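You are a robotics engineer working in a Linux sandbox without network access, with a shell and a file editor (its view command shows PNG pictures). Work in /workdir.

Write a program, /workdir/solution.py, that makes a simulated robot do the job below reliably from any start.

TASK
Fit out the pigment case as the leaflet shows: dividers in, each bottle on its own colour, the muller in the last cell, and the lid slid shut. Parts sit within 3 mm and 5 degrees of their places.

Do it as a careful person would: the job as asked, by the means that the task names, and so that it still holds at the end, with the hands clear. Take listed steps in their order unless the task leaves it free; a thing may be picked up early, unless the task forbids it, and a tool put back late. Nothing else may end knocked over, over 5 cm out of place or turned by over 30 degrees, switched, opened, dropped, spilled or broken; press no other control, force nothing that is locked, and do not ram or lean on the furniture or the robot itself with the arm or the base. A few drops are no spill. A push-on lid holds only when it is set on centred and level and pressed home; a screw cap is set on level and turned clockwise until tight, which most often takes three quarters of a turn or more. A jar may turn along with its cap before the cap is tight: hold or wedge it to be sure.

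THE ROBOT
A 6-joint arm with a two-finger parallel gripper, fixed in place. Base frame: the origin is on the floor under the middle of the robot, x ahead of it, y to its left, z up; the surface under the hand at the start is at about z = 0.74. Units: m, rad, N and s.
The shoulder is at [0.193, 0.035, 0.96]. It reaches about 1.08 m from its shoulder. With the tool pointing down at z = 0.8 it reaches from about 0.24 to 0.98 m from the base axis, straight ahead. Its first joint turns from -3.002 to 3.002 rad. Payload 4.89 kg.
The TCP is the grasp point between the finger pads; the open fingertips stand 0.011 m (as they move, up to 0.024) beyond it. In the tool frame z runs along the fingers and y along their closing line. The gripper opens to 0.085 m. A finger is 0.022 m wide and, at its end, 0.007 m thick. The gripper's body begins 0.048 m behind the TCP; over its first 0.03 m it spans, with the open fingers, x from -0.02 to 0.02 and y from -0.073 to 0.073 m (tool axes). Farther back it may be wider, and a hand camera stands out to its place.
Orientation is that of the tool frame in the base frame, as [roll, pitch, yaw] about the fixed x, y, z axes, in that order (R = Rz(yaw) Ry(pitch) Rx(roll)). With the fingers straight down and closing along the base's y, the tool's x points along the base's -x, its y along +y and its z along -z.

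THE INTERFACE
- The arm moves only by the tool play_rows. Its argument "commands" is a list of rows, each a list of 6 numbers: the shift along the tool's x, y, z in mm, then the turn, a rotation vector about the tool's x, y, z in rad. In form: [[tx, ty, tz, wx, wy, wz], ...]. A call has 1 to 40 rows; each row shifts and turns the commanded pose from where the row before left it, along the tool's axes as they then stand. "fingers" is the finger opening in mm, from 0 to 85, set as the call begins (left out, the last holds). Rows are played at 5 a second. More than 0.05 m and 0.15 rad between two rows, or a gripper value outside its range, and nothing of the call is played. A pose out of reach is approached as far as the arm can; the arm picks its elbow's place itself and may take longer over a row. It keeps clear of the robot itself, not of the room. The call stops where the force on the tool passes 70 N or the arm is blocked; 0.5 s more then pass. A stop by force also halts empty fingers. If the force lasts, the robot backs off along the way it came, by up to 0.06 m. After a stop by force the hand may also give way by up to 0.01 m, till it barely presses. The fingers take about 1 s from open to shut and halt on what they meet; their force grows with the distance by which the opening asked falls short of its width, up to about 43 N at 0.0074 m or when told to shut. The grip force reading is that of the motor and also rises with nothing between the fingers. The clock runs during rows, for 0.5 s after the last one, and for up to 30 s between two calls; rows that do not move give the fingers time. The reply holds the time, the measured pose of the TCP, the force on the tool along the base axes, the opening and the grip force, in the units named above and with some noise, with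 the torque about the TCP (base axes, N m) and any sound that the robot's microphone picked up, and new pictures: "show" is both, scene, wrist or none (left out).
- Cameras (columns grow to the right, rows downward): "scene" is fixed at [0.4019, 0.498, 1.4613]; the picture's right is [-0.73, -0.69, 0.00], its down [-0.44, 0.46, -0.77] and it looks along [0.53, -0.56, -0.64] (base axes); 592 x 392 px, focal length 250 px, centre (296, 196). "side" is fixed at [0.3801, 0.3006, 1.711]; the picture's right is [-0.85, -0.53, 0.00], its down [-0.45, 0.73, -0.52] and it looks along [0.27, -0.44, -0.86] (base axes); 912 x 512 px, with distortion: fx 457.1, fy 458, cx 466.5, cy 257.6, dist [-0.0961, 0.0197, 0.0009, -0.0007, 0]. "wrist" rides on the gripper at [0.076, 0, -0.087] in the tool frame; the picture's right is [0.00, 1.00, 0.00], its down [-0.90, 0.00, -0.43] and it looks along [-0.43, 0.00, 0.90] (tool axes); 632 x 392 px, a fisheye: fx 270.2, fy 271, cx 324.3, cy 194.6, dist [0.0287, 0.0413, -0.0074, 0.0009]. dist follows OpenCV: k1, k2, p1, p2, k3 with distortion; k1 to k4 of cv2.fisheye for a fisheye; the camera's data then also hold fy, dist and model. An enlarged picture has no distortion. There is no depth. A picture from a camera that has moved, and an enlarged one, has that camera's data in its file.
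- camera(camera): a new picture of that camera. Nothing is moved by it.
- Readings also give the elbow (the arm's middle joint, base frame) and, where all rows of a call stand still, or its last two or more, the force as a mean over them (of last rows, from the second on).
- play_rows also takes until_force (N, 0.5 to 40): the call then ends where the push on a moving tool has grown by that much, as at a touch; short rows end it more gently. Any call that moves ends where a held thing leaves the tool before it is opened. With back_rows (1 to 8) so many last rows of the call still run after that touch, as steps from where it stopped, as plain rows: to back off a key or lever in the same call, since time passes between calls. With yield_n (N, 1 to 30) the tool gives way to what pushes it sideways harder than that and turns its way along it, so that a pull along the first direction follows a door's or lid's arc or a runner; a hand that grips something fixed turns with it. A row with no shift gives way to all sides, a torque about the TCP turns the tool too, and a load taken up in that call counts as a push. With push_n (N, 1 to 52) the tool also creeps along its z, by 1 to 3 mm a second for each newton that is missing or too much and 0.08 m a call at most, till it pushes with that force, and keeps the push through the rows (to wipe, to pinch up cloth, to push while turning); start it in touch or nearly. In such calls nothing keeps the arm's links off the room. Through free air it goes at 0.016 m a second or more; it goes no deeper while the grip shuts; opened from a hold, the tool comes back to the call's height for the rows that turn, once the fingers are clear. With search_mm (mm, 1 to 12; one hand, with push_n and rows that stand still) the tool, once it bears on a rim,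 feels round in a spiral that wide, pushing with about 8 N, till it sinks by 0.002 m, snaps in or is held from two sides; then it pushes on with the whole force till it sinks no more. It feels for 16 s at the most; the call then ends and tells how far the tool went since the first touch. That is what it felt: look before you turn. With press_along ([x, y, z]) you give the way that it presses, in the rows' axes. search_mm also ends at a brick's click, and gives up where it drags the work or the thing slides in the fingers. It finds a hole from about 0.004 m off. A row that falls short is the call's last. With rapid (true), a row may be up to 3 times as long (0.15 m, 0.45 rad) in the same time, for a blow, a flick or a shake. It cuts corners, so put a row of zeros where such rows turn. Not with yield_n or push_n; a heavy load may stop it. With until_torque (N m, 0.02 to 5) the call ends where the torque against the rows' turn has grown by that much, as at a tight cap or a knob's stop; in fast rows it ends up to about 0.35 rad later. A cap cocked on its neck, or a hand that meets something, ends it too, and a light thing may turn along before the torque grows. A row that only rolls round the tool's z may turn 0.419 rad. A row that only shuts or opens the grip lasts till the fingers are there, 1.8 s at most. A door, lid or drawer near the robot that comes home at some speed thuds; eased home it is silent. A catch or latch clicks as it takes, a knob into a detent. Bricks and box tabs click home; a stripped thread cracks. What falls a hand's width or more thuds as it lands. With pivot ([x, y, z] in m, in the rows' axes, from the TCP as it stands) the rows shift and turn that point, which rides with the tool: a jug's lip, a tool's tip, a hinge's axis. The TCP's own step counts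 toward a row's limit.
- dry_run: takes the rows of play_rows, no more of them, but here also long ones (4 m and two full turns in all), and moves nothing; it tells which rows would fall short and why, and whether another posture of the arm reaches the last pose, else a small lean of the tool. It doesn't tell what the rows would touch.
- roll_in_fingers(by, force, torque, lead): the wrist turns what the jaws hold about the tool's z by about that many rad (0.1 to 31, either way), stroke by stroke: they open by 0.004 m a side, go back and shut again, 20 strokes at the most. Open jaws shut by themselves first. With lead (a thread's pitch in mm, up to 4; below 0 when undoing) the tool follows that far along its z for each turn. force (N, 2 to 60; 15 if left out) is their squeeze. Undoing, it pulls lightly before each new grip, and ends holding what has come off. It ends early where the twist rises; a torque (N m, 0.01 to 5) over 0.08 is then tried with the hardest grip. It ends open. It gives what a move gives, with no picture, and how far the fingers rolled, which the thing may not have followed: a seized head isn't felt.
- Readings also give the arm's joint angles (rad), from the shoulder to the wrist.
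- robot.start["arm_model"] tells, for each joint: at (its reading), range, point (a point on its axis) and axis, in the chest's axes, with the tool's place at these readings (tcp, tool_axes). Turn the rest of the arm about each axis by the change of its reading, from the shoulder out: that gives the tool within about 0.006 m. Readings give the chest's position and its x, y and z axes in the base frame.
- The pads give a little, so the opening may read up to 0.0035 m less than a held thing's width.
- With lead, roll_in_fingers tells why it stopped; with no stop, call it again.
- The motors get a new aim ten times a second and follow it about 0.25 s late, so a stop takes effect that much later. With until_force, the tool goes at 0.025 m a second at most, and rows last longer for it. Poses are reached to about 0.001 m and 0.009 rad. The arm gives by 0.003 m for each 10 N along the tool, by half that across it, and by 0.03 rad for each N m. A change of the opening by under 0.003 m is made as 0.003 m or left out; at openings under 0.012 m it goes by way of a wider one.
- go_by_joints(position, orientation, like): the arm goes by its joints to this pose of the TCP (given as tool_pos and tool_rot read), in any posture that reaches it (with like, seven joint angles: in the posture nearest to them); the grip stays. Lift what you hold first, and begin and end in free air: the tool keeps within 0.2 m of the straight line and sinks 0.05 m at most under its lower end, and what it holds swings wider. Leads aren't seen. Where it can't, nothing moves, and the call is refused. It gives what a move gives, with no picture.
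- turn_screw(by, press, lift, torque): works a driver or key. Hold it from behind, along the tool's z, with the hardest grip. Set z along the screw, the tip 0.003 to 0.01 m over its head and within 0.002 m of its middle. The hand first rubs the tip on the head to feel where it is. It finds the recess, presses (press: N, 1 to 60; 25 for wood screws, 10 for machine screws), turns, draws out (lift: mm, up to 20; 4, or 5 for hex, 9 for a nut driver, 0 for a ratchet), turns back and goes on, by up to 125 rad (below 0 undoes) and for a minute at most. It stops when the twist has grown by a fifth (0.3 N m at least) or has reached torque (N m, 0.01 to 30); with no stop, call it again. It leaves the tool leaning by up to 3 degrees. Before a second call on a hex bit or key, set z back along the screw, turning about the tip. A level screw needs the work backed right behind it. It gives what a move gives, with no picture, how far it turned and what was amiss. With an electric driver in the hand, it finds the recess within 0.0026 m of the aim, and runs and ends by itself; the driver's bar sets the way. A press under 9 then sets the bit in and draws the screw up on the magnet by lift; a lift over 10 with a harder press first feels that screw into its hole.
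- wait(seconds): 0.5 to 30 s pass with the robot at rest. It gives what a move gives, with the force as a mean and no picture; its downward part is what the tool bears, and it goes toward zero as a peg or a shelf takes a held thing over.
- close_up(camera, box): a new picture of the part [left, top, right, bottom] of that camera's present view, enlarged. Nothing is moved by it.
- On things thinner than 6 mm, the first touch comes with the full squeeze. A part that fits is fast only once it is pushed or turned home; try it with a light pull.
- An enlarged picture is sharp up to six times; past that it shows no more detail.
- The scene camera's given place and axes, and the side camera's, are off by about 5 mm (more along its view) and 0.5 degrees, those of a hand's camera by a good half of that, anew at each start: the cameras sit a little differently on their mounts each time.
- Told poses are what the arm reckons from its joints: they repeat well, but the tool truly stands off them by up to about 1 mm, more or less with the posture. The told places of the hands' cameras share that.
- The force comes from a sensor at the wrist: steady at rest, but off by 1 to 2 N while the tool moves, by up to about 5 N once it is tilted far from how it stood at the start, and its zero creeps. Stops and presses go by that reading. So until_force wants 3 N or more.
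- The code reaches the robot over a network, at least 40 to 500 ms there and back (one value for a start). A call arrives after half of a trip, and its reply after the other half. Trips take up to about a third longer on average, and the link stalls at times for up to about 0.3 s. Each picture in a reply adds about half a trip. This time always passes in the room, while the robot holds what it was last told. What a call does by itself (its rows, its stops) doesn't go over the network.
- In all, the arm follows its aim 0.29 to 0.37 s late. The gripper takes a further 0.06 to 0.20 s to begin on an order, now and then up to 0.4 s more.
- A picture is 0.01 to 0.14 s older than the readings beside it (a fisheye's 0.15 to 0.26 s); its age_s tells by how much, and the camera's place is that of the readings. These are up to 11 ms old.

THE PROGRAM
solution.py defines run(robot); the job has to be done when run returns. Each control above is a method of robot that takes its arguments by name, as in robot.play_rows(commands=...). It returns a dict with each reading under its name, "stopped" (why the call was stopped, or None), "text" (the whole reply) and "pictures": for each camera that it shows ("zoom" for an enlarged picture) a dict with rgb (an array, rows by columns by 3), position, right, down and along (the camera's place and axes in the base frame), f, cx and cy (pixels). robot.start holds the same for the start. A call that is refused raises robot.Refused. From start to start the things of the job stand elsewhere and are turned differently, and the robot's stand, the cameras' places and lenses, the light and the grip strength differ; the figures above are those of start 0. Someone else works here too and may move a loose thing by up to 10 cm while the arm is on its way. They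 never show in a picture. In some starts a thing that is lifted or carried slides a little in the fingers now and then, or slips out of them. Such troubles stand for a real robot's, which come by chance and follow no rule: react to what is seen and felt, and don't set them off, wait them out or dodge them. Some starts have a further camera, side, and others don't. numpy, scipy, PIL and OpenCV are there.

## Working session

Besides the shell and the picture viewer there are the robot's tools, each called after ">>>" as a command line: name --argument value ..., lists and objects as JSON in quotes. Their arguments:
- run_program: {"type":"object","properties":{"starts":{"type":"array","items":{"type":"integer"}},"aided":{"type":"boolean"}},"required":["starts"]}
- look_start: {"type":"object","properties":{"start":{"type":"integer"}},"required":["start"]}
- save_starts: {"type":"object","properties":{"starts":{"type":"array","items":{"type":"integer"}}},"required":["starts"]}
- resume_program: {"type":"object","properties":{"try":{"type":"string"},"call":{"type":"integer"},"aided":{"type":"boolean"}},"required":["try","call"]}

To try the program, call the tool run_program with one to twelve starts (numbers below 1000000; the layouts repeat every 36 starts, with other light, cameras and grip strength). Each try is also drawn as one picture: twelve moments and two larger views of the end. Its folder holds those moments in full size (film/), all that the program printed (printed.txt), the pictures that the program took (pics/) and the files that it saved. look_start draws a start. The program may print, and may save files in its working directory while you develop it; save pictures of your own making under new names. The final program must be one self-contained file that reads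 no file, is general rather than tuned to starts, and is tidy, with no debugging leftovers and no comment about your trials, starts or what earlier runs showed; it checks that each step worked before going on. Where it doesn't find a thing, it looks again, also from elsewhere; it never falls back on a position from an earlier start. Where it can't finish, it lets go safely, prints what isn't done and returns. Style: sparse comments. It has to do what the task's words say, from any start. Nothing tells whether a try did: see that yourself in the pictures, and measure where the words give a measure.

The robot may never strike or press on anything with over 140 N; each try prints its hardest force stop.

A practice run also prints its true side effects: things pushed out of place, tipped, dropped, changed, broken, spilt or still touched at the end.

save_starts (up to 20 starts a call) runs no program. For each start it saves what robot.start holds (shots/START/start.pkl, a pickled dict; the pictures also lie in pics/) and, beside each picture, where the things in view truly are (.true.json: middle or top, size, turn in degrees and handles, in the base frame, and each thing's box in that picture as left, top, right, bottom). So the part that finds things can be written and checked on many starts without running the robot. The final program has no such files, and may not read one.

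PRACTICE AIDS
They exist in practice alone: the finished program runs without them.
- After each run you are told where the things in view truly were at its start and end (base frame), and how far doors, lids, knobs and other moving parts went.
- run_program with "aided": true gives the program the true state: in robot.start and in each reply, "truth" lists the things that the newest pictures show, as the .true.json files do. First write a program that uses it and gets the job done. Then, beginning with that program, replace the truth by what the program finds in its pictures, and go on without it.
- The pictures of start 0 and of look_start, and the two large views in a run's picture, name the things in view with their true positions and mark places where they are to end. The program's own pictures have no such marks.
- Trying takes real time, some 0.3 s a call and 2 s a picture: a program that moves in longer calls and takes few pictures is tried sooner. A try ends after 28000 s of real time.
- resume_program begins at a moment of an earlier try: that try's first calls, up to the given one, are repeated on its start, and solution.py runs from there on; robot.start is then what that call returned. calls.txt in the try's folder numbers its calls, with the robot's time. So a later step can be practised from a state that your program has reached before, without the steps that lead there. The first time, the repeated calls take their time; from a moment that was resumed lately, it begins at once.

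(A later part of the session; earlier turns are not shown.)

```bash
cd /workdir && wc -l src/*.py dev/*.py && cat src/a_geom.py src/b_view.py
```

```text
   157 src/a_geom.py
   241 src/b_view.py
   138 src/c_shapes.py
   124 src/d_arm.py
   193 src/e_bench.py
   240 src/f_find.py
   105 src/g_plan.py
   229 src/h_job.py
    84 dev/base.py
    40 dev/cal0.py
    38 dev/cal1.py
    29 dev/cal2.py
    42 dev/e1.py
    14 dev/e2.py
    33 dev/e3.py
    22 dev/e4.py
    32 dev/e5.py
     9 dev/ed.py
    41 dev/full.py
    30 dev/hooks.py
    43 dev/kin.py
    44 dev/lib.py
    15 dev/mont.py
    25 dev/t1.py
     9 dev/t2.py
    34 dev/t3.py
    27 dev/t4.py
    10 dev/t5.py
    32 dev/t6.py
    25 dev/t7.py
    40 dev/t8.py
  2145 total
"""Fits out the pigment case: dividers, bottles, muller, lid.

Poses are 4 x 4 matrices in the base frame. The case's own frame has its origin in the middle of
its floor, x toward the lid's mouth, y toward the leaflet and z up.
"""
import itertools
from contextlib import suppress
from functools import lru_cache
from operator import itemgetter
from typing import NamedTuple

import cv2
import numpy as np
from scipy.optimize import least_squares
from scipy.spatial import cKDTree
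from scipy.spatial.transform import Rotation

MM = 0.001
DEG = np.pi / 180
X, Y, Z = np.eye(3)
first = itemgetter(0)

TABLE_HEIGHT = 0.74

# The kit, in the case's frame.
TABLE, BOARD, SILL, RIM = -0.020, -0.008, 0.0565, 0.068
INNER, OUTER = np.array([0.1035, 0.0505]), np.array([0.1145, 0.0615])
PITCH, DOT = 0.053, 0.017
CELLS = {name: np.array([(i % 4 - 1.5) * PITCH, (0.5 - i // 4) * PITCH, 0]) for i, name in enumerate(
    ["ultramarine", "malachite", "yellow ochre", "cinnabar",
     "vine black", "chalk white", "violet earth", "muller"])}
PAINT = {"ultramarine": (40, 55, 135), "malachite": (55, 120, 95), "yellow ochre": (175, 145, 65),
         "cinnabar": (155, 55, 55), "vine black": (55, 57, 60), "chalk white": (175, 178, 180),
         "violet earth": (105, 70, 130)}
FLOOR_PAINT, RIM_PAINT = (160, 145, 115), (95, 80, 75)


class Trouble(Exception):
    """A step did not work."""


class NoWay(Trouble):
    """A step was given up before anything moved."""


def shift(x=0.0, y=0.0, z=0.0):
    pose = np.eye(4)
    pose[:3, 3] = x, y, z
    return pose


def turn(vector):
    pose = np.eye(4)
    pose[:3, :3] = cv2.Rodrigues(np.asarray(vector, float))[0]
    return pose


def nudge(six):
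    return shift(*six[:3]) @ turn(six[3:])


def rotvec(pose):
    return Rotation.from_matrix(pose[:3, :3]).as_rotvec()


def six_of(pose):
    return np.r_[pose[:3, 3], rotvec(pose)]


def inv(pose):
    out = np.eye(4)
    out[:3, :3] = pose[:3, :3].T
    out[:3, 3] = -pose[:3, :3].T @ pose[:3, 3]
    return out


def apply(pose, points):
    return np.asarray(points) @ pose[:3, :3].T + pose[:3, 3]


def placed(pose, position):
    out = pose.copy()
    out[:3, 3] = position
    return out


def leant(pose, rotation):
    """The pose turned about its own origin, by a rotation in the base's axes."""
    return placed(rotation @ pose, pose[:3, 3])


def norm(v):
    return np.linalg.norm(v, axis=-1)


def unit(v):
    return v / (norm(v)[..., None] + 1e-12)


def wrap(angle):
    return (angle + np.pi) % (2 * np.pi) - np.pi


def swing(a, b):
    """The shortest turn that takes the direction a to b."""
    axis = np.cross(a, b)
    return turn(unit(axis) * np.arctan2(norm(axis), a @ b))


def down(yaw):
    """The tool pointing straight down, with its camera on the side given by yaw."""
    return turn(Z * yaw) @ np.diag([1.0, -1, -1, 1])


def box(x, y, z, pose=np.eye(4)):
    """A box from its spans: the pose of its middle and its half sizes."""
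    spans = np.array([x, y, z], float)
    return pose @ shift(*spans.mean(1)), np.abs(spans[:, 1] - spans[:, 0]) / 2


def corners(block):
    return apply(block[0], np.array(list(itertools.product((-1, 1), repeat=3))) * block[1])


def distance(block, points):
    out = np.abs(apply(inv(block[0]), points)) - block[1]
    return norm(np.maximum(out, 0)) + np.minimum(out.max(-1), 0)


def in_sight(points, eye, blocks):
    """Which points none of the boxes hides from the eye."""
    seen = np.ones(len(points), bool)
    for pose, half in blocks:
        start, end = apply(inv(pose), points), apply(inv(pose), eye)
        cuts = [(side * (half - 0.2 * MM) - start) / (end - start + 1e-12) for side in (-1, 1)]
        seen &= np.minimum(*cuts).max(1, initial=0) >= np.maximum(*cuts).min(1, initial=1)
    return seen


def fingertip(gap):
    """How far the fingertips stand beyond the TCP."""
    return np.sqrt(0.057 ** 2 - (gap / 2 - 0.006) ** 2) - 0.033


def hand_boxes(gap):
    """Fingers, links and body in the tool's frame; the camera comes last."""
    t, h = fingertip(gap), gap / 2
    half = [(0.011, (h, h + 0.0072), (t - 0.038, t)),
            (0.0075, (h + 0.007, h + 0.0138), (t - 0.04, t - 0.006)),
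            (0.0138, (h, h + 0.015), (t - 0.06, t - 0.038)),
            (0.0138, (h + 0.013, h + 0.034), (t - 0.06, t - 0.045)),
            (0.02, (h, h / 2 + 0.05), (-0.055, t - 0.056))]
    boxes = [box((-x, x), np.multiply(y, side), z) for x, y, z in half for side in (-1, 1)]
    return boxes + [box((-0.02, 0.02), (-0.073, 0.073), (-0.1, -0.048)),
                    box((-0.038, 0.038), (-0.038, 0.038), (-0.2, -0.078)),
                    box((-0.055, -0.03), (-0.025, 0.025), (-0.11, -0.056)),
                    box((0.06, 0.1), (-0.018, 0.018), (-0.118, -0.08))]


class View:
    """A picture of the hand's camera, with the place it was taken from."""

    def __init__(self, picture, tool, gap, mount, lean):
        self.rgb = picture["rgb"].astype(np.float32)
        self.tone = np.log(cv2.GaussianBlur(self.rgb, (0, 0), 1.0) + 20)
        self.focal = np.array([picture["f"], picture.get("fy", picture["f"])])
        self.centre = np.array([picture["cx"], picture["cy"]]) - 0.5
        self.fisheye = picture["dist"] if picture.get("model") == "fisheye" else None
        axes = np.array([picture["right"], picture["down"], picture["along"]]).T
        self.told = shift(*picture["position"]) @ turn(Rotation.from_matrix(axes).as_rotvec())
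        self.pose = leant(self.told, lean) @ mount
        self.tool = tool
        self.free = np.ones(self.rgb.shape[:2], np.uint8)
        for block in hand_boxes(gap + 2 * MM)[:11]:
            self.hide(apply(tool, corners((block[0], block[1] + 0.7 * MM))))

    @property
    def eye(self):
        return self.pose[:3, 3]

    def project(self, points):
        q = apply(inv(self.pose), points)
        if self.fisheye is None:
            return self.centre + self.focal * q[..., :2] / np.maximum(q[..., 2:], MM)
        angle = np.arctan2(norm(q[..., :2]), q[..., 2])
        bent = angle * np.polyval([*self.fisheye[::-1], 1], angle ** 2)
        return self.centre + self.focal * unit(q[..., :2]) * bent[..., None]

    def hide(self, points):
        hull = cv2.convexHull(np.clip(self.project(points), -3e4, 3e4).round().astype(np.int32))
        cv2.fillConvexPoly(self.free, hull, 0)

    def shows(self, pixels):
        return sample(self.free, pixels, cv2.INTER_NEAREST, cv2.BORDER_CONSTANT) > 0

    def plan_view(self, frame, xs, ys):
        """The picture laid out on the plane z = 0 of a frame, and where that is seen."""
        gx, gy = np.meshgrid(xs, ys)
        pixels = self.project(apply(frame, np.dstack([gx, gy, 0 * gx])))
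        return sample(cv2.GaussianBlur(self.rgb, (0, 0), 0.8), pixels), self.shows(pixels)

    def edges(self, points, tangents, reach):
        """For those points on a model's edges that are in view: the points, the normals of their sight
        planes, and how far along these the picture's clearest edges lie and how strong they are."""
        normals = unit(np.cross(points - self.eye, tangents))
        step = max(np.median(norm(points - self.eye)) / self.focal[0] / 2, reach / 40)
        count = int(reach / step) + 5
        offsets = np.arange(-count, count + 1) * step
        pixels = self.project(points[:, None] + normals[:, None] * offsets[:, None])
        along = unit(self.project(points + tangents * MM) - pixels[:, count])[:, None]
        tone = np.mean([sample(self.tone, pixels + along * k) for k in (-2, 0, 2)], 0)
        shown = self.shows(pixels)
        slope = norm(tone[:, 4:] - tone[:, :-4])
        before, top, after = slope[:, :-2], slope[:, 1:-1], slope[:, 2:]
        strength = top * ((top >= before) & (top > after) & shown[:, 3:-3])
        place = offsets[3:-3] + step * np.clip(0.5 * (after - before) / (2 * top - before - after + 1e-9), -0.5, 0.5)
        best = np.argsort(-strength, 1)[:, :4]
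        found = points, normals, np.take_along_axis(place, best, 1), np.take_along_axis(strength, best, 1)
        return [each[shown[:, count]] for each in found]


def sample(image, pixels, how=cv2.INTER_LINEAR, border=cv2.BORDER_REPLICATE):
    flat = pixels.reshape(-1, pixels.shape[-2], 2).astype(np.float32)
    return cv2.remap(image, flat, None, how, borderMode=border).reshape(pixels.shape[:-1] + image.shape[2:])


def fit(outline, pose, views, spread, reaches):
    """Draws a model onto the edges in the views, from many trial poses at first.

    outline(eye) gives points and tangents of the edges seen from eye, in the model's frame, spread
    how far the pose may be off (m, rad) and reaches how far each round looks (mm). Returns the pose
    and the share of the edges that were found.
    """
    prior, stiffness, share = pose, 1 / np.square(spread), 0.0
    for reach in np.multiply(reaches, MM):
        outlines = [(view, *outline(apply(inv(pose), view.eye))) for view in views]
        found = [view.edges(apply(pose, points), tangents @ pose[:3, :3].T, reach)
                 for view, points, tangents in outlines if len(points)]
        if sum(len(each[0]) for each in found) < 12:
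            return pose, 0.0
        points, normals, places, strengths = joined(found)
        normals = normals @ pose[:3, :3]
        rows = np.c_[normals, np.cross(apply(inv(pose), points), normals)]
        trust = np.clip((strengths - 0.02) / 0.04, 0, 1)
        worth = trust * strengths / (strengths + 0.1)
        off = six_of(inv(prior) @ pose)
        steps = np.random.default_rng(0).uniform(-1.7, 1.7, (150 if reach > 2.9 * MM else 1, 6)) * spread
        steps[0] = 0
        steps *= np.minimum(1, reach / (np.abs(steps @ rows.T).max(1, keepdims=True) + 1e-12))
        for scale in np.geomspace(0.5 * reach, 0.25 * MM + 0.08 * reach, 6):
            misses = places - (steps @ rows.T)[..., None]
            pull = worth / (1 + (misses / scale) ** 2) ** 2
            pull *= pull == pull.max(2, keepdims=True)
            scores = pull.sum((1, 2)) - 0.5 * (steps + off) ** 2 @ stiffness
            left = (rows.T * pull.sum(2)[:, None]) @ rows / scale ** 2 + np.diag(stiffness)
            right = (pull * places).sum(2) @ rows / scale ** 2 - stiffness * off
            steps = np.linalg.solve(left, right[..., None])[..., 0]
        best = scores.argmax()
        pose = pose @ nudge(steps[best])
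        pixel = max(norm(view.eye - pose[:3, 3]) / view.focal[0] for view in views)
        share = float((trust * (np.abs(misses[best]) < max(0.7 * MM, pixel))).max(1).sum() / (len(rows) + 5))
    return pose, share


def refit(shape, pose, views, spread, reaches, frame=None, screens=()):
    """Fits a shape behind some boxes. The spread holds in a frame: the base's axes at its middle, if none is given."""
    frame = shift(*apply(pose, shape.middle)) if frame is None else frame
    inner = inv(frame) @ pose
    screens = [(inv(pose) @ where, half) for where, half in screens]

    def outline(eye):
        eye = apply(inv(inner), eye)
        points, tangents = shape.outline(eye)
        seen = in_sight(points, eye, screens)
        return apply(inner, points[seen]), tangents[seen] @ inner[:3, :3].T

    frame, share = fit(outline, frame, views, spread, reaches)
    return frame @ inner, share


def line(a, b, step=3 * MM):
    a, b = np.array(a, float), np.array(b, float)
    count = max(4 if step < 4 * MM else 2, int(norm(b - a) / step))
    along = (np.arange(count)[:, None] + 0.5) / count
    return a + (b - a) * along, np.tile(unit(b - a), (count, 1))


def circle(centre, radius, count):
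    angle = np.arange(count) * 2 * np.pi / count
    cos, sin = np.cos(angle), np.sin(angle)
    return centre + radius * np.c_[cos, sin, 0 * cos], np.c_[-sin, cos, 0 * cos]


def rectangle(x, y, z, step=3 * MM):
    ring = [(x[0], y[0], z), (x[1], y[0], z), (x[1], y[1], z), (x[0], y[1], z)]
    return joined([line(ring[i - 1], ring[i], step) for i in range(4)])


def box_edges(block, step):
    ends = corners(block)
    return joined([line(ends[a], ends[b], step) for a in range(8) for b in range(a) if a ^ b in (1, 2, 4)])


def wire(block, step):
    return np.r_[corners(block), box_edges(block, step)[0]]


def joined(parts):
    return tuple(np.concatenate(column) for column in zip(*parts))


def seen_in_case(points, eye):
    at_rim = points + (eye - points) * ((RIM - points[:, 2]) / (eye[2] - points[:, 2]))[:, None]
    return (np.abs(at_rim[:, :2]) < INNER - 3 * MM).all(1)


def rim_outline(eye):
    parts = []
    for (x, y), end in ((OUTER, OUTER[0]), (INNER, INNER[0])):
        parts += [line((-x, -y, RIM), (end, -y, RIM)), line((-x, y, RIM), (end, y, RIM)),
                  line((-x, -y, RIM), (-x, y, RIM))]
    return joined(parts)


def case_outline(eye):
    points, tangents = joined([circle(CELLS[name], DOT, 40) for name in PAINT])
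    seen = seen_in_case(points, eye)
    return joined([(points[seen], tangents[seen]), rim_outline(eye)])


def case_likeness(view, pose):
    """How well the colours in a view agree with an empty case at this pose."""
    points, colours = [], []
    for name, cell in CELLS.items():
        points += [*circle(cell, 0.009, 6)[0], cell * X, cell - X * np.sign(cell[0]) * PITCH / 2]
        colours += [PAINT.get(name, FLOOR_PAINT)] * 6 + [FLOOR_PAINT] * 2
    seen = seen_in_case(np.array(points), apply(inv(pose), view.eye))
    x, y = (INNER + OUTER) / 2
    rim = rectangle((-x, x), (-y, y), RIM - 3 * MM, 0.025)[0]
    pixels = view.project(apply(pose, np.r_[np.array(points)[seen], rim]))
    shown = view.shows(pixels)
    if shown[:seen.sum()].sum() < 20:
        return 0.0
    want = np.log(np.r_[np.array(colours)[seen], [RIM_PAINT] * len(rim)][shown] + 20.0)
    got = sample(view.tone, pixels)[shown]
    want, got = (a - 0.6 * a.mean(1, keepdims=True) for a in (want, got))
    return float(unit((want - want.mean(0)).ravel()) @ unit((got - got.mean(0)).ravel()))


def chroma(rgb):
    tone = np.log(np.asarray(rgb, np.float32) + 8)
    return tone - tone.mean(-1, keepdims=True)


def spot_case(view, height):
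    """The case's rough pose from its coloured dots, or None."""
    xs, ys = (view.eye[i] + np.arange(-0.6, 0.6, 0.003) for i in (0, 1))
    flat, seen = view.plan_view(shift(z=height), xs, ys)
    tint = chroma(flat) - chroma(np.median(flat[seen], 0))
    spots = []
    for name in ("ultramarine", "malachite", "yellow ochre", "cinnabar", "violet earth"):
        want = chroma(PAINT[name])
        mask = seen & (unit(tint) @ unit(want) > 0.88) & (tint @ want > 0.55 * want @ want)
        _, _, stats, middles = cv2.connectedComponentsWithStats(mask.astype(np.uint8))
        spots += [(name, np.r_[np.array([xs[0], ys[0]]) + middle * 0.003, height])
                  for middle, area in zip(middles, stats[:, 4]) if 30 < area < 200]
    best, score = None, 0.7
    for (name_a, a), (name_b, b) in itertools.combinations(spots, 2):
        apart = CELLS[name_b] - CELLS[name_a]
        if name_a != name_b and abs(norm(b - a) - norm(apart)) < 0.012:
            yaw = np.arctan2(*(b - a)[1::-1]) - np.arctan2(*apart[1::-1])
            pose = shift(*(a + b) / 2) @ turn(Z * yaw) @ shift(*-(CELLS[name_a] + apart / 2))
            likeness = case_likeness(view, pose)
            if likeness > score:
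                best, score = pose, likeness
    return best


def calibrate(views, case):
    """From views of the empty case: the camera's true seat, the hand's lean and the case's pose."""
    sightings = []
    for view in views:
        pose, share = fit(case_outline, case, [view], [0.01] * 3 + [0.02] * 3, (9, 5, 2.5, 1.2, 1.2))
        if share > 0.6:
            sightings.append((view.tool, inv(view.tool) @ view.told, inv(view.pose) @ pose))
    if len(sightings) < len(views) - 1:
        raise Trouble("the case is not seen clearly")

    def unpack(x):
        return nudge(x[:6]), turn([*x[10:], 0]), case @ nudge(np.r_[x[6:9], 0, 0, x[9]])

    def errors(x):
        mount, lean, pose = unpack(x)
        each = [six_of(inv(pose) @ leant(tool, lean) @ camera @ mount @ seen) / [0.3, 0.3, 0.4, 2, 2, 1]
                for tool, camera, seen in sightings]
        return np.r_[np.ravel(each), x[:6] / [3, 3, 4, 6, 6, 6], x[8] / 4, x[10:] / 5] / MM

    return unpack(least_squares(errors, np.zeros(12), loss="soft_l1", f_scale=2, x_scale=MM).x)
```

```bash
cd /workdir && cat src/c_shapes.py src/d_arm.py
```

```text
class Grasp(NamedTuple):
    """Where the tool stands in a part's frame, how wide the part is there, and how little that is liked."""
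    pose: np.ndarray
    width: float
    cost: float
    lifts: bool = True


def pinch(tip, tilt, width, cost, yaw=0, roll=0, depth=0.0):
    """A grasp from above, tilted about the closing line, with the fingertips depth beyond a point."""
    pose = shift(*tip) @ turn(X * roll * DEG) @ down(yaw * DEG) @ turn(Y * tilt * DEG)
    return Grasp(pose @ shift(z=depth - fingertip(width)), width, cost)


def by_neck(tilt, cost, aside=0.0, depth=0.0):
    """A grasp on a cork or handle, with the pads just above a bottle's collar."""
    height = 0.039 + 0.011 * np.sin(abs(tilt) * DEG) + depth * abs(np.cos(tilt * DEG))
    return pinch((aside, 0, height), tilt, 0.022, cost, depth=depth)


class Turned:
    """A solid of revolution: the origin in the middle of its foot, z along its axis."""
    turns = np.array([turn(Z * angle * DEG) for angle in range(0, 360, 15)])
    middle, size = Z * 0.026, 0.035
    rests = [[turn(Z * yaw * DEG) @ turn(Y * tilt * DEG) for yaw in range(0, 360, 20 if tilt % 180 else 360)]
             for tilt in (0, 22, 90, 112, 55, 140, 180)]

    def __init__(self, profile, seams, waist, cork):
        self.radius, self.height = np.array(profile, float).T * MM
        self.seams = seams
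        self.slope = unit(np.c_[np.diff(self.height), -np.diff(self.radius)])
        self.skin = np.concatenate([circle(Z * h, r, 16)[0] for r, h in zip(self.radius, self.height) if r])
        self.blocks = [box((-0.01, 0.01), (-0.01, 0.01), (0, self.height[-1]))]
        self.patches = {"own": self.skin[self.skin[:, 2] < cork - 5 * MM], "wood": self.skin[self.skin[:, 2] >= cork]}
        self.grasps = [by_neck(tilt, abs(tilt) / 12 + 150 * abs(x), x) for tilt in range(-32, 33, 8) for x in (0, -0.004, 0.004)]
        self.grasps += [by_neck(side * tilt, 6, depth=0.006) for tilt in range(40, 120, 10) for side in (-1, 1)]
        self.grasps += [pinch(Z * waist, side * tilt, 2 * self.width(waist), 4, depth=0.3 * self.width(waist))
                        for tilt in (*range(35, 120, 5), *range(120, 170, 10)) for side in (-1, 1)]

    def alike(self, pose):
        """The pose spun about its axis, beginning with its y level."""
        axis = pose[:3, 2]
        level = turn(Z * np.arctan2(axis[1], axis[0])) @ turn(Y * np.arctan2(norm(axis[:2]), axis[2]))
        return placed(level, pose[:3, 3]) @ self.turns

    def width(self, height):
        return np.interp(height, self.height + np.arange(len(self.height)) * 1e-9, self.radius, 0, 0)

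    def distance(self, points):
        flat, profile = np.c_[norm(points[:, :2]), points[:, 2]], np.c_[self.radius, self.height]
        run, off = np.diff(profile, axis=0), flat[:, None] - profile[:-1]
        share = np.clip((off * run).sum(-1) / norm(run) ** 2, 0, 1)
        return norm(off - share[..., None] * run).min(1) * np.where(flat[:, 0] < self.width(flat[:, 1]), -1, 1)

    def unhidden(self, points, eye):
        ray = points[:, None] + unit(eye - points)[:, None] * np.arange(0.002, 0.05, 0.003)[:, None]
        return (norm(ray[..., :2]) > self.width(ray[..., 2]) - 0.2 * MM).all(1)

    def outline(self, eye):
        away, bearing = np.hypot(*eye[:2]) + 1e-9, np.arctan2(eye[1], eye[0])
        lift = self.slope[:, 1] * (eye[2] - self.height[:-1]) - self.slope[:, 0] * self.radius[:-1]
        parts = []
        for i in range(1, len(self.radius) - 1):
            points, tangents = circle(Z * self.height[i], self.radius[i], int(self.radius[i] / 0.3 / MM))
            toward = points[:, :2] @ eye[:2] / self.radius[i]
            below, above = (self.slope[k, 0] * toward + lift[k] > 0 for k in (i - 1, i))
            keep = below | above if i in self.seams else below ^ above
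            parts.append((points[keep], tangents[keep]))
            if abs(lift[i]) < self.slope[i, 0] * away and self.height[i + 1] - self.height[i] > 3 * MM:
                for side in (-1, 1):
                    limb = turn(Z * (bearing + side * np.arccos(-lift[i] / self.slope[i, 0] / away)))[:3, 0]
                    a, b = (limb * self.radius[k] + Z * self.height[k] for k in (i, i + 1))
                    parts.append(line(a, b, 2 * MM / max(norm(np.cross(unit(b - a), unit(eye - a))), 0.1)))
        points, tangents = joined(parts)
        keep = self.unhidden(points, eye)
        return points[keep], tangents[keep]


class Sawn:
    """A wooden part of boxes, given by their spans in mm, with the lines that show on it."""

    def __init__(self, spans, grasps, marks=(), label=None):
        self.grasps = grasps
        self.blocks = [box(*np.multiply(each, MM)) for each in spans]
        points, tangents = joined([box_edges(block, 3 * MM) for block in self.blocks])
        free = np.sum([distance(block, points) < 0.1 * MM for block in self.blocks], 0) == 1
        self.points, self.tangents = joined([(points[free], tangents[free]), *marks])
        self.skin = np.concatenate([wire(block, 0.01) for block in self.blocks])
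        bounds = box(*np.c_[points.min(0), points.max(0)])
        self.middle, self.size = bounds[0][:3, 3], norm(bounds[1])
        self.turns = [np.eye(4)] if label else [np.eye(4), turn(Z * np.pi)]
        self.patches = {"own": label[0] if label else corners(bounds)}
        self.rests = [[turn(Z * (yaw + half) * DEG) for yaw in range(0, 180, 4)] for half in (0, 180) if label]

    def alike(self, pose):
        return [pose @ other for other in self.turns]

    def distance(self, points):
        return np.min([distance(block, points) for block in self.blocks], 0)

    def outline(self, eye):
        keep = in_sight(self.points, eye, self.blocks)
        return self.points[keep], self.tangents[keep]


def divider(pieces, spots, seams=()):
    """Held by its faces, or lying flat by its edges. Near the limit of the reach it is leant over
    within its rack's play, and beyond that the pads' corners nip it just enough to draw it nearer."""
    grasps = [pinch((x * MM, 0, 0.022), tilt, 0.005, cost + abs(tilt) / 10)
              for x, cost in spots for tilt in range(-55, 56, 5)]
    for side, tilt in itertools.product((-1, 1), (30, 35, 40, 44)):
        x = spots[-1][0] * MM
        grasps += [pinch((x, -side * 0.018 * roll * DEG, 0.024), tilt, 0.005, 6 + roll, roll=side * roll) for roll in (4, 7)]
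        grasps += [pinch((x, -side * 3.3 * MM, 0.0335), tilt, 0.005, 10 + roll, roll=side * roll)._replace(lifts=False)
                   for roll in (11, 14, 17, 20)]
    for (x, cost), tilt in itertools.product(spots, (-55, -45, -30, 0, 30, 45, 55)):
        by_edges = pinch((x * MM, 0, 0.011 * np.sin(abs(tilt) * DEG) - 1.8 * MM), tilt, 0.034, cost + 8)
        by_foot = pinch((x * MM, 0, 0.005), tilt, 0.005, cost + 8)
        grasps += [grasp._replace(pose=shift(z=0.017) @ turn(X * roll * DEG) @ grasp.pose)
                   for grasp, roll in ((by_edges, -90), (by_edges, 90), (by_foot, 180))]
    marks = [line((x * MM, -2 * MM, 0.034), (x * MM, 2 * MM, 0.034)) for x in seams]
    return Sawn([(x, (-2.5, 2.5), z) for x, z in pieces], grasps, marks)


BOTTLE = Turned([(0, 0), (19.8, 0), (22, 3), (22, 26), (19, 29.5), (13, 34), (13, 38), (11, 38), (11.3, 51.3),
                 (10.6, 52), (0, 52)], seams=(5, 7, 8), waist=0.016, cork=0.0379)
MULLER = Turned([(0, 0), (20.3, 0), (22, 4.8), (21.8, 12.3), (11, 26), (11.2, 50.3), (8.5, 52), (0, 52)],
                seams=(), waist=0.036, cork=np.inf)
LONG = divider([((-107, 107), (0, 17))] + [(x, (17, 34)) for x in ((-107, -56), (-50, -3), (3, 50), (56, 107))],
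               [(-26, 0), (26, 0.5), (-80, 3)])
SHORT = divider([((-54, -4), (0, 34)), ((-4, 4), (17, 34)), ((4, 54), (0, 34))],
                [(-22, 0), (22, 0.5), (-43, 1)], seams=(-4, 4))
LABEL = rectangle((-0.095, 0.055), (-0.0425, 0.0425), 0.003)
LID = Sawn([((-111, 111), (-54, 54), (-3, 3)), ((68, 86), (-20, 20), (3, 23))],
           [pinch((0.077, 0, 0.0055 + 0.011 * np.sin(abs(tilt) * DEG)), tilt, 0.018, abs(tilt) / 10, yaw)
            for tilt in range(-40, 41, 5) for yaw in (-90, 90)], [LABEL], LABEL)


class Arm:
    """The robot's moves, in terms of tool poses."""

    def __init__(self, robot):
        self.robot = robot
        self.mount, self.lean = np.eye(4), np.eye(4)
        self.note(robot.start)
        self.aim = self.pose
        self.lens = View(robot.start["pictures"]["wrist"], self.pose, self.gap, self.mount, self.lean)
        self.camera = inv(self.pose) @ self.lens.told
        model = robot.start["arm_model"]
        point, axis, tcp = (np.array(model[key]) for key in ("point", "axis", "tcp"))
        wrist = point[5] + axis[5] * ((tcp - point[5]) @ axis[5])
        self.base = point[0] + robot.start["chest position"]
        self.side = (point[5] - point[0]) @ axis[1]
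        self.length = sum(norm(np.cross(point[j] - point[i], axis[1])) for i, j in ((1, 3), (3, 4)))
        self.link, self.hand = norm(wrist - point[5]), norm(tcp - wrist)

    def note(self, reply):
        self.reply = reply
        rotation = turn(Rotation.from_euler("xyz", reply["tool_rot"]).as_rotvec())
        self.pose = shift(*reply["tool_pos"]) @ self.lean @ rotation
        self.gap = reply["finger_gap"]
        self.force = np.array(reply.get("mean force", reply["contact_force"]))
        self.torque = np.array(reply["ft_torque"])

    def correct(self, mount, lean):
        self.aim = leant(self.aim, lean @ inv(self.lean))
        self.mount, self.lean = mount, lean
        self.note(self.reply)

    def posture(self, pose):
        """How far the arm is stretched, the last joint's angle, the arm's heading and its wrist's points."""
        along = pose[:3, 2]
        wrist = pose[:3, 3] - self.hand * along - self.base
        heading = np.arctan2(wrist[1], wrist[0]) - np.arcsin(min(1, self.side / norm(wrist[:2])))
        across = np.array([-np.sin(heading), np.cos(heading), 0])
        link = unit(np.cross(along, across))
        joint = wrist - self.link * link
        roll = np.arctan2(link @ pose[:3, 1], -link @ pose[:3, 0])
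        points = [wrist, wrist + 0.05 * along, joint, joint - 0.07 * across, joint - 0.14 * across]
        return norm(joint - self.side * across), roll, heading, self.base + points

    def reaches(self, pose, spare=4 * MM):
        stretch, roll, heading, _ = self.posture(pose)
        outward, sideways, up = turn(Z * heading)[:3, :3].T @ pose[:3, 2]
        return (0.22 < stretch < self.length - spare and abs(roll) < 2.85 and abs(sideways) < 0.93
                and np.arctan2(outward, -up) > -32 * DEG)

    def outward(self, point):
        return unit((point - self.base) * (X + Y))

    def between(self, start, goal):
        """The way between two poses, as a function of 0..1, that keeps the last joint in its range."""
        ends = []
        for pose in (start, goal):
            _, roll, heading, _ = self.posture(pose)
            tilt = swing(-Z, pose[:3, 2])
            x = tilt[:3, :3].T @ pose[:3, 0]
            near = heading + np.pi - roll
            ends.append(np.r_[pose[:3, 3], rotvec(tilt), near + wrap(np.arctan2(x[1], x[0]) - near)])

        def at(share):
            state = ends[0] + (ends[1] - ends[0]) * share
            return nudge(state[:6]) @ down(state[6])

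        change = ends[1] - ends[0]
        return at, norm(change[:3]), norm(change[3:6]) + abs(change[6])

    def steps(self, goals, pace):
        poses = [self.aim]
        for goal in goals:
            at, way, angle = self.between(poses[-1], goal)
            count = max(1, int(np.ceil(way / pace)), int(np.ceil(angle / 0.14)))
            sizes = [0.25, 0.6, *[1] * count, 0.6, 0.25] if way / count > 0.012 or angle > 0.2 else [1] * count
            poses += [at(share) for share in np.cumsum(sizes) / np.sum(sizes)]
        return poses

    def move(self, *goals, pace=0.04, gap=None, feel=None):
        """Goes through the poses. With feel (N) it ends at a touch, and tells whether it did."""
        poses = self.steps(goals, pace)
        rows = [(six_of(inv(a) @ b) * [1000, 1000, 1000, 1, 1, 1]).tolist()
                for a, b in itertools.pairwise(leant(pose, inv(self.lean)) for pose in poses)]
        options = {} if gap is None else {"fingers": float(gap / MM)}
        if feel:
            options["until_force"] = feel
        for begin in range(0, len(rows), 38):
            end = min(begin + 38, len(rows))
            self.note(self.robot.play_rows(commands=rows[begin:end] + [[0] * 6] * 2, **options))
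            stopped = self.reply["stopped"]
            if feel and stopped and "as was asked" in stopped:
                way = unit(poses[end][:3, 3] - poses[begin][:3, 3])
                nearest = min(poses[begin:end + 1], key=lambda pose: norm(pose[:3, 3] - self.pose[:3, 3]))
                self.aim = shift(*way * (way @ (self.pose[:3, 3] - nearest[:3, 3]))) @ nearest
                return True
            if stopped or "out of reach" in self.reply["text"]:
                self.aim = self.pose
                raise Trouble(stopped or "a move fell short")
            self.aim = poses[end]
        if not feel:
            self.aim = self.aim @ nudge(0.25 * six_of(inv(self.aim) @ self.pose))
        return False

    def grip(self, gap):
        self.note(self.robot.play_rows(commands=[[0] * 6] * 4, fingers=float(gap / MM)))

    def rest(self):
        self.note(self.robot.wait(seconds=0.5))

    def picture(self, point=None, half=0.0):
        """The hand camera's whole view, or an enlarged one that spans half around a point."""
        if point is None:
            picture = self.robot.camera(camera="wrist")["pictures"]["wrist"]
        else:
            self.lens.pose = self.pose @ self.camera
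            size = np.array(self.lens.rgb.shape[1::-1])
            radius = min(np.arctan(half / norm(point - self.lens.eye)) * self.lens.focal[0], size[1] / 2)
            middle = np.clip(self.lens.project(point), 20, size - 20)
            reach = np.minimum(radius, np.minimum(middle, size - middle))
            frame = np.r_[middle - reach, middle + reach].astype(int).tolist()
            picture = self.robot.close_up(camera="wrist", box=frame)["pictures"]["zoom"]
        return View(picture, self.pose, self.gap, self.mount, self.lean)
```

```bash
cd /workdir && cat src/e_bench.py
```

```text
RACKS = [shift(0, -0.145, -0.005)] + [shift(0.345, y, -0.005) for y in (-0.02, 0.03, 0.08)]
RACK_HALVES = (0.07, 0.04, 0.04, 0.04)
LID_REST = shift(0.29, -0.12, 0.003)
WORK_BOARD = box((-0.37, 0.43), (-0.19, 0.11), (TABLE, BOARD))
LEAFLET = box((-0.182, 0.242), (-0.003, 0.15), (0, 0.305), shift(0, 0.124, TABLE) @ turn(-X * 28 * DEG))
WALLS = [box((0.67, 2), (-2, 2), (-1, 2)), box((-2, 2), (0.34, 2), (-1, 2))]
RAILS = [box((-half, half), (side * 0.0031, side * 0.0121), (-0.003, 0.009), rack)
         for rack, half in zip(RACKS, RACK_HALVES) for side in (-1, 1)]
WHOLE_CASE = box((-0.124, 0.124), (-0.071, 0.071), (BOARD, RIM))
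BATTENS = [box((x - 0.004, x + 0.004), (-0.045, 0.045), (-0.011, -0.003), LID_REST) for x in (-0.07, 0.07)]
NOTHING = np.zeros((0, 3))


def low_fixtures():
    """The table, the board, the case and the racks, in the case's frame."""
    (ix, iy), (ox, oy) = INNER, OUTER
    return [box((-2, 2), (-2, 2), (-1, TABLE)), WORK_BOARD, box((-0.124, 0.124), (-0.071, 0.071), (BOARD, 0)),
            box((-ox, ox), (iy, oy), (0, RIM)), box((-ox, ox), (-oy, -iy), (0, RIM)),
            box((-ox, -ix), (-oy, oy), (0, RIM)), box((ix, ox), (-oy, oy), (0, SILL)), *RAILS, *BATTENS,
            *[box((-half, half), (-0.004, 0.004), (-0.003, 0), rack) for rack, half in zip(RACKS, RACK_HALVES)]]


@lru_cache(maxsize=None)
def hand_points(gap_mm):
    return np.concatenate([wire(block, 0.005 if i < 4 else 0.018) for i, block in enumerate(hand_boxes(gap_mm * MM))])


def rack_outline(pose, half):
    points, tangents = joined([line((-half, y, 0.009), (half, y, 0.009)) for y in (-0.0121, -0.0031, 0.0031, 0.0121)])
    return lambda eye: (apply(pose, points), tangents)


class Seat(NamedTuple):
    """In the case's frame: a pose for a part, the shift that takes it just clear, and edges to aim by."""
    pose: np.ndarray
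    out: np.ndarray = Z * 0.014
    outline: object = None


class Part:
    """A loose part. Its pose is None while it is held or lost; last is where it was last known."""

    def __init__(self, name, shape, paint, home, racks=()):
        self.name, self.shape, self.paint, self.home = name, shape, paint, home
        self.racks = racks
        self.pose = self.last = None

    @property
    def middle(self):
        return apply(self.pose, self.shape.middle)


class Bench:
    """What stands on the table, and free ways over it."""

    def __init__(self, arm, case):
        self.arm, self.case = arm, case
        self.fixtures = low_fixtures()
        self.spans = np.array([corners(block)[[0, -1]] for block in self.fixtures])
        self.parts = []
        self.cast, self.table_tint = np.zeros(2), np.zeros(2)

    def others(self, part):
        return [other for other in self.parts if other is not part and other.pose is not None]

    def room(self, points, ignore=None, most=0.03):
        """The least distance from the points to anything, up to most."""
        local = apply(inv(self.case), points)
        gaps = [distance(block, local) for block in (LEAFLET, *WALLS)]
        low = local[:, 2] < RIM + most
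        if low.any():
            least, greatest = local[low].min(0) - most, local[low].max(0) + most
            gaps += [distance(self.fixtures[i], local[low])
                     for i in np.flatnonzero(((self.spans[:, 0] < greatest) & (self.spans[:, 1] > least)).all(1))]
        for part in self.others(ignore):
            near = points[norm(points - part.middle) < part.shape.size + most]
            gaps += [part.shape.distance(apply(inv(part.pose), near))] if len(near) else []
        return min(most, *map(np.min, gaps))

    def clearance(self, pose, gap, ignore=None, load=NOTHING):
        """The least room that the wrist, the hand and its load have."""
        hand = apply(pose, np.r_[hand_points(round(gap / MM)), load])
        return min(self.room(self.arm.posture(pose)[3], ignore, 0.11) - 0.075, self.room(hand, ignore))

    def screens(self, part, pose):
        """The boxes that may hide some of the part at this pose."""
        owners = [(self.case, self.fixtures[3:])]
        owners += [(other.pose, other.shape.blocks) for other in self.others(part)]
        blocks = [(frame @ where, half) for frame, blocks in owners for where, half in blocks]
        return [block for block in blocks if distance(block, pose[:3, 3]) < part.shape.size + 0.06]

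    def is_free(self, part, pose):
        middle = apply(pose, part.shape.middle)
        return all(other.shape is not part.shape or norm(middle - other.middle) > 0.02 for other in self.others(part))

    def admits(self, part, pose, overlap):
        return self.is_free(part, pose) and self.room(apply(pose, part.shape.skin), part) > -overlap

    def clear_of(self, seat, pose):
        return shift(*self.case[:3, :3] @ seat.out) @ pose

    def rested(self, shape, pose, way=Z):
        """The pose moved along a way till the shape lies on the board or the table."""
        points = apply(inv(self.case) @ pose, shape.skin)
        over_board = distance(WORK_BOARD, points * [1, 1, 0] + Z * (BOARD - MM)) < 0
        return shift(*way / way[2] * (np.where(over_board, BOARD, TABLE) - points[:, 2]).max()) @ pose

    def settled(self, shape, pose):
        """An upright pose put exactly on what it all but stands on."""
        points = apply(inv(self.case) @ pose, shape.skin)
        foot = points[points[:, 2] < points[:, 2].min() + MM][:, None]
        under = ((self.spans[:, 0] < foot) & (foot < self.spans[:, 1]))[..., :2].all(2).any(0)
        rises = self.spans[under, 1, 2] - points[:, 2].min()
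        return shift(z=max(rises[np.abs(rises) < 3.5 * MM], default=0)) @ pose

    def overhead(self, pose, load=NOTHING, rise=0.0):
        """A reachable pose above this one, with the hand and its load higher than the case."""
        lowest = apply(pose, np.r_[hand_points(round(self.arm.gap / MM)), load])[:, 2].min()
        pose = shift(z=max(0, self.case[2, 3] + RIM + 0.02 + rise - lowest)) @ pose
        for _ in range(40):
            if self.arm.posture(pose)[0] < self.arm.length - 6 * MM:
                break
            pose = shift(*-0.004 * self.arm.outward(pose[:3, 3])) @ pose
        return pose

    def travel(self, goal, load=NOTHING, gap=None):
        """Up, across and down to the goal; load holds points of what is carried, in the tool's frame."""
        arm = self.arm
        for rise, inward in itertools.product((0, 0.04, 0.1, 0.18), (0, 0.03, 0.08, 0.15)):
            start, end = self.overhead(arm.aim, load, rise), self.overhead(goal, load, rise)
            halfway = self.overhead(arm.between(start, end)[0](0.5), load, rise)
            stops = [start, shift(*-inward * arm.outward(halfway[:3, 3])) @ halfway, end] if inward else [start, end]
            way = [arm.between(a, b)[0](share) for a, b in itertools.pairwise(stops) for share in np.arange(1, 13) / 12]
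            width = max(arm.gap, gap or 0)
            need = min(0.012, self.clearance(start, width, load=load) - 2 * MM)
            if all(arm.posture(pose)[0] < arm.length - 2 * MM and self.clearance(pose, width, load=load) > need
                   for pose in way):
                stops = [b for a, b in itertools.pairwise([arm.aim, *stops, goal]) if not np.allclose(a, b)]
                arm.move(*stops or [goal], pace=0.03 if len(load) else 0.045, gap=gap)
                return
        raise NoWay("no free way for the hand")

    def face(self, point, away, slant=15, aside=0.0):
        """Brings the camera over a point, slanted and turned as far as reach and room need. Gives the slant."""
        arm, out = self.arm, self.arm.outward(point)
        hinge = np.cross(out, Z) * DEG
        point = point + aside * np.cross(Z, out)
        for angle, spin in itertools.product(sorted(range(5, 70, 5), key=lambda angle: abs(angle - slant)), (0, 50, -50)):
            pose = down(np.arctan2(-out[1], -out[0]) + spin * DEG)
            pose = turn(hinge * max(0, angle - 20 * np.cos(spin * DEG))) @ pose
            pose = placed(pose, point + away * turn(hinge * angle)[:3, 2] - pose[:3, :3] @ arm.camera[:3, 3])
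            if arm.reaches(pose, 0.01) and self.clearance(pose, 0.05) > 0.025:
                self.travel(pose, gap=0.03)
                return angle
        raise NoWay("a place cannot be looked at")


def find_case(arm):
    """Looks for the case, sets the camera right on it, and returns the bench."""
    height = TABLE_HEIGHT - TABLE
    heading = np.arctan2(*arm.outward(arm.pose[:3, 3])[1::-1])
    headings = sorted((-0.9, -0.25, 0.25, 0.75), key=lambda angle: abs(angle - heading)) + [-1.45, 1.35]
    for radius, angle in itertools.product((0.6, 0.48), headings):
        lookout = shift(*arm.base[:2], height + 0.38) @ turn(Z * angle) @ shift(radius) @ down(np.pi)
        arm.move(placed(arm.aim, [*arm.aim[:2, 3], lookout[2, 3]]), lookout, gap=0.085)
        view = arm.picture()
        case = spot_case(view, height)
        if case is None:
            continue
        bench = Bench(arm, case)
        bench.face(case[:3, 3], 0.3, 10)
        view = arm.picture(apply(case, Z * 0.03), 0.16)
        nearer = spot_case(view, height)
        if nearer is None:
            continue
        bench.case, _ = fit(case_outline, nearer, [view], [0.01, 0.01, 0.002, 1e-6, 1e-6, 0.05], (8, 4, 2))
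        views = [view]
        for x, y, yaw, tilt in ((0.07, -0.02, -90, 0), (-0.07, -0.02, -90, 0), (-0.12, -0.03, -170, 20),
                                (0, -0.05, -190, -20), (0, -0.12, -90, 15), (0.12, -0.03, -10, 20),
                                (0, 0.0, 10, -20)):
            pose = bench.case @ down(yaw * DEG) @ turn(-Y * tilt * DEG)
            pose = placed(pose, apply(bench.case, [x, y, 0.25]) - pose[:3, :3] @ arm.camera[:3, 3])
            bench.travel(bench.overhead(pose), gap=0.085)
            views.append(arm.picture(apply(bench.case, Z * 0.04), 0.14))
        try:
            mount, lean, bench.case = calibrate(views, bench.case)
        except Trouble:
            continue
        arm.correct(mount, lean)
        return bench
    raise Trouble("the case is not found")
```

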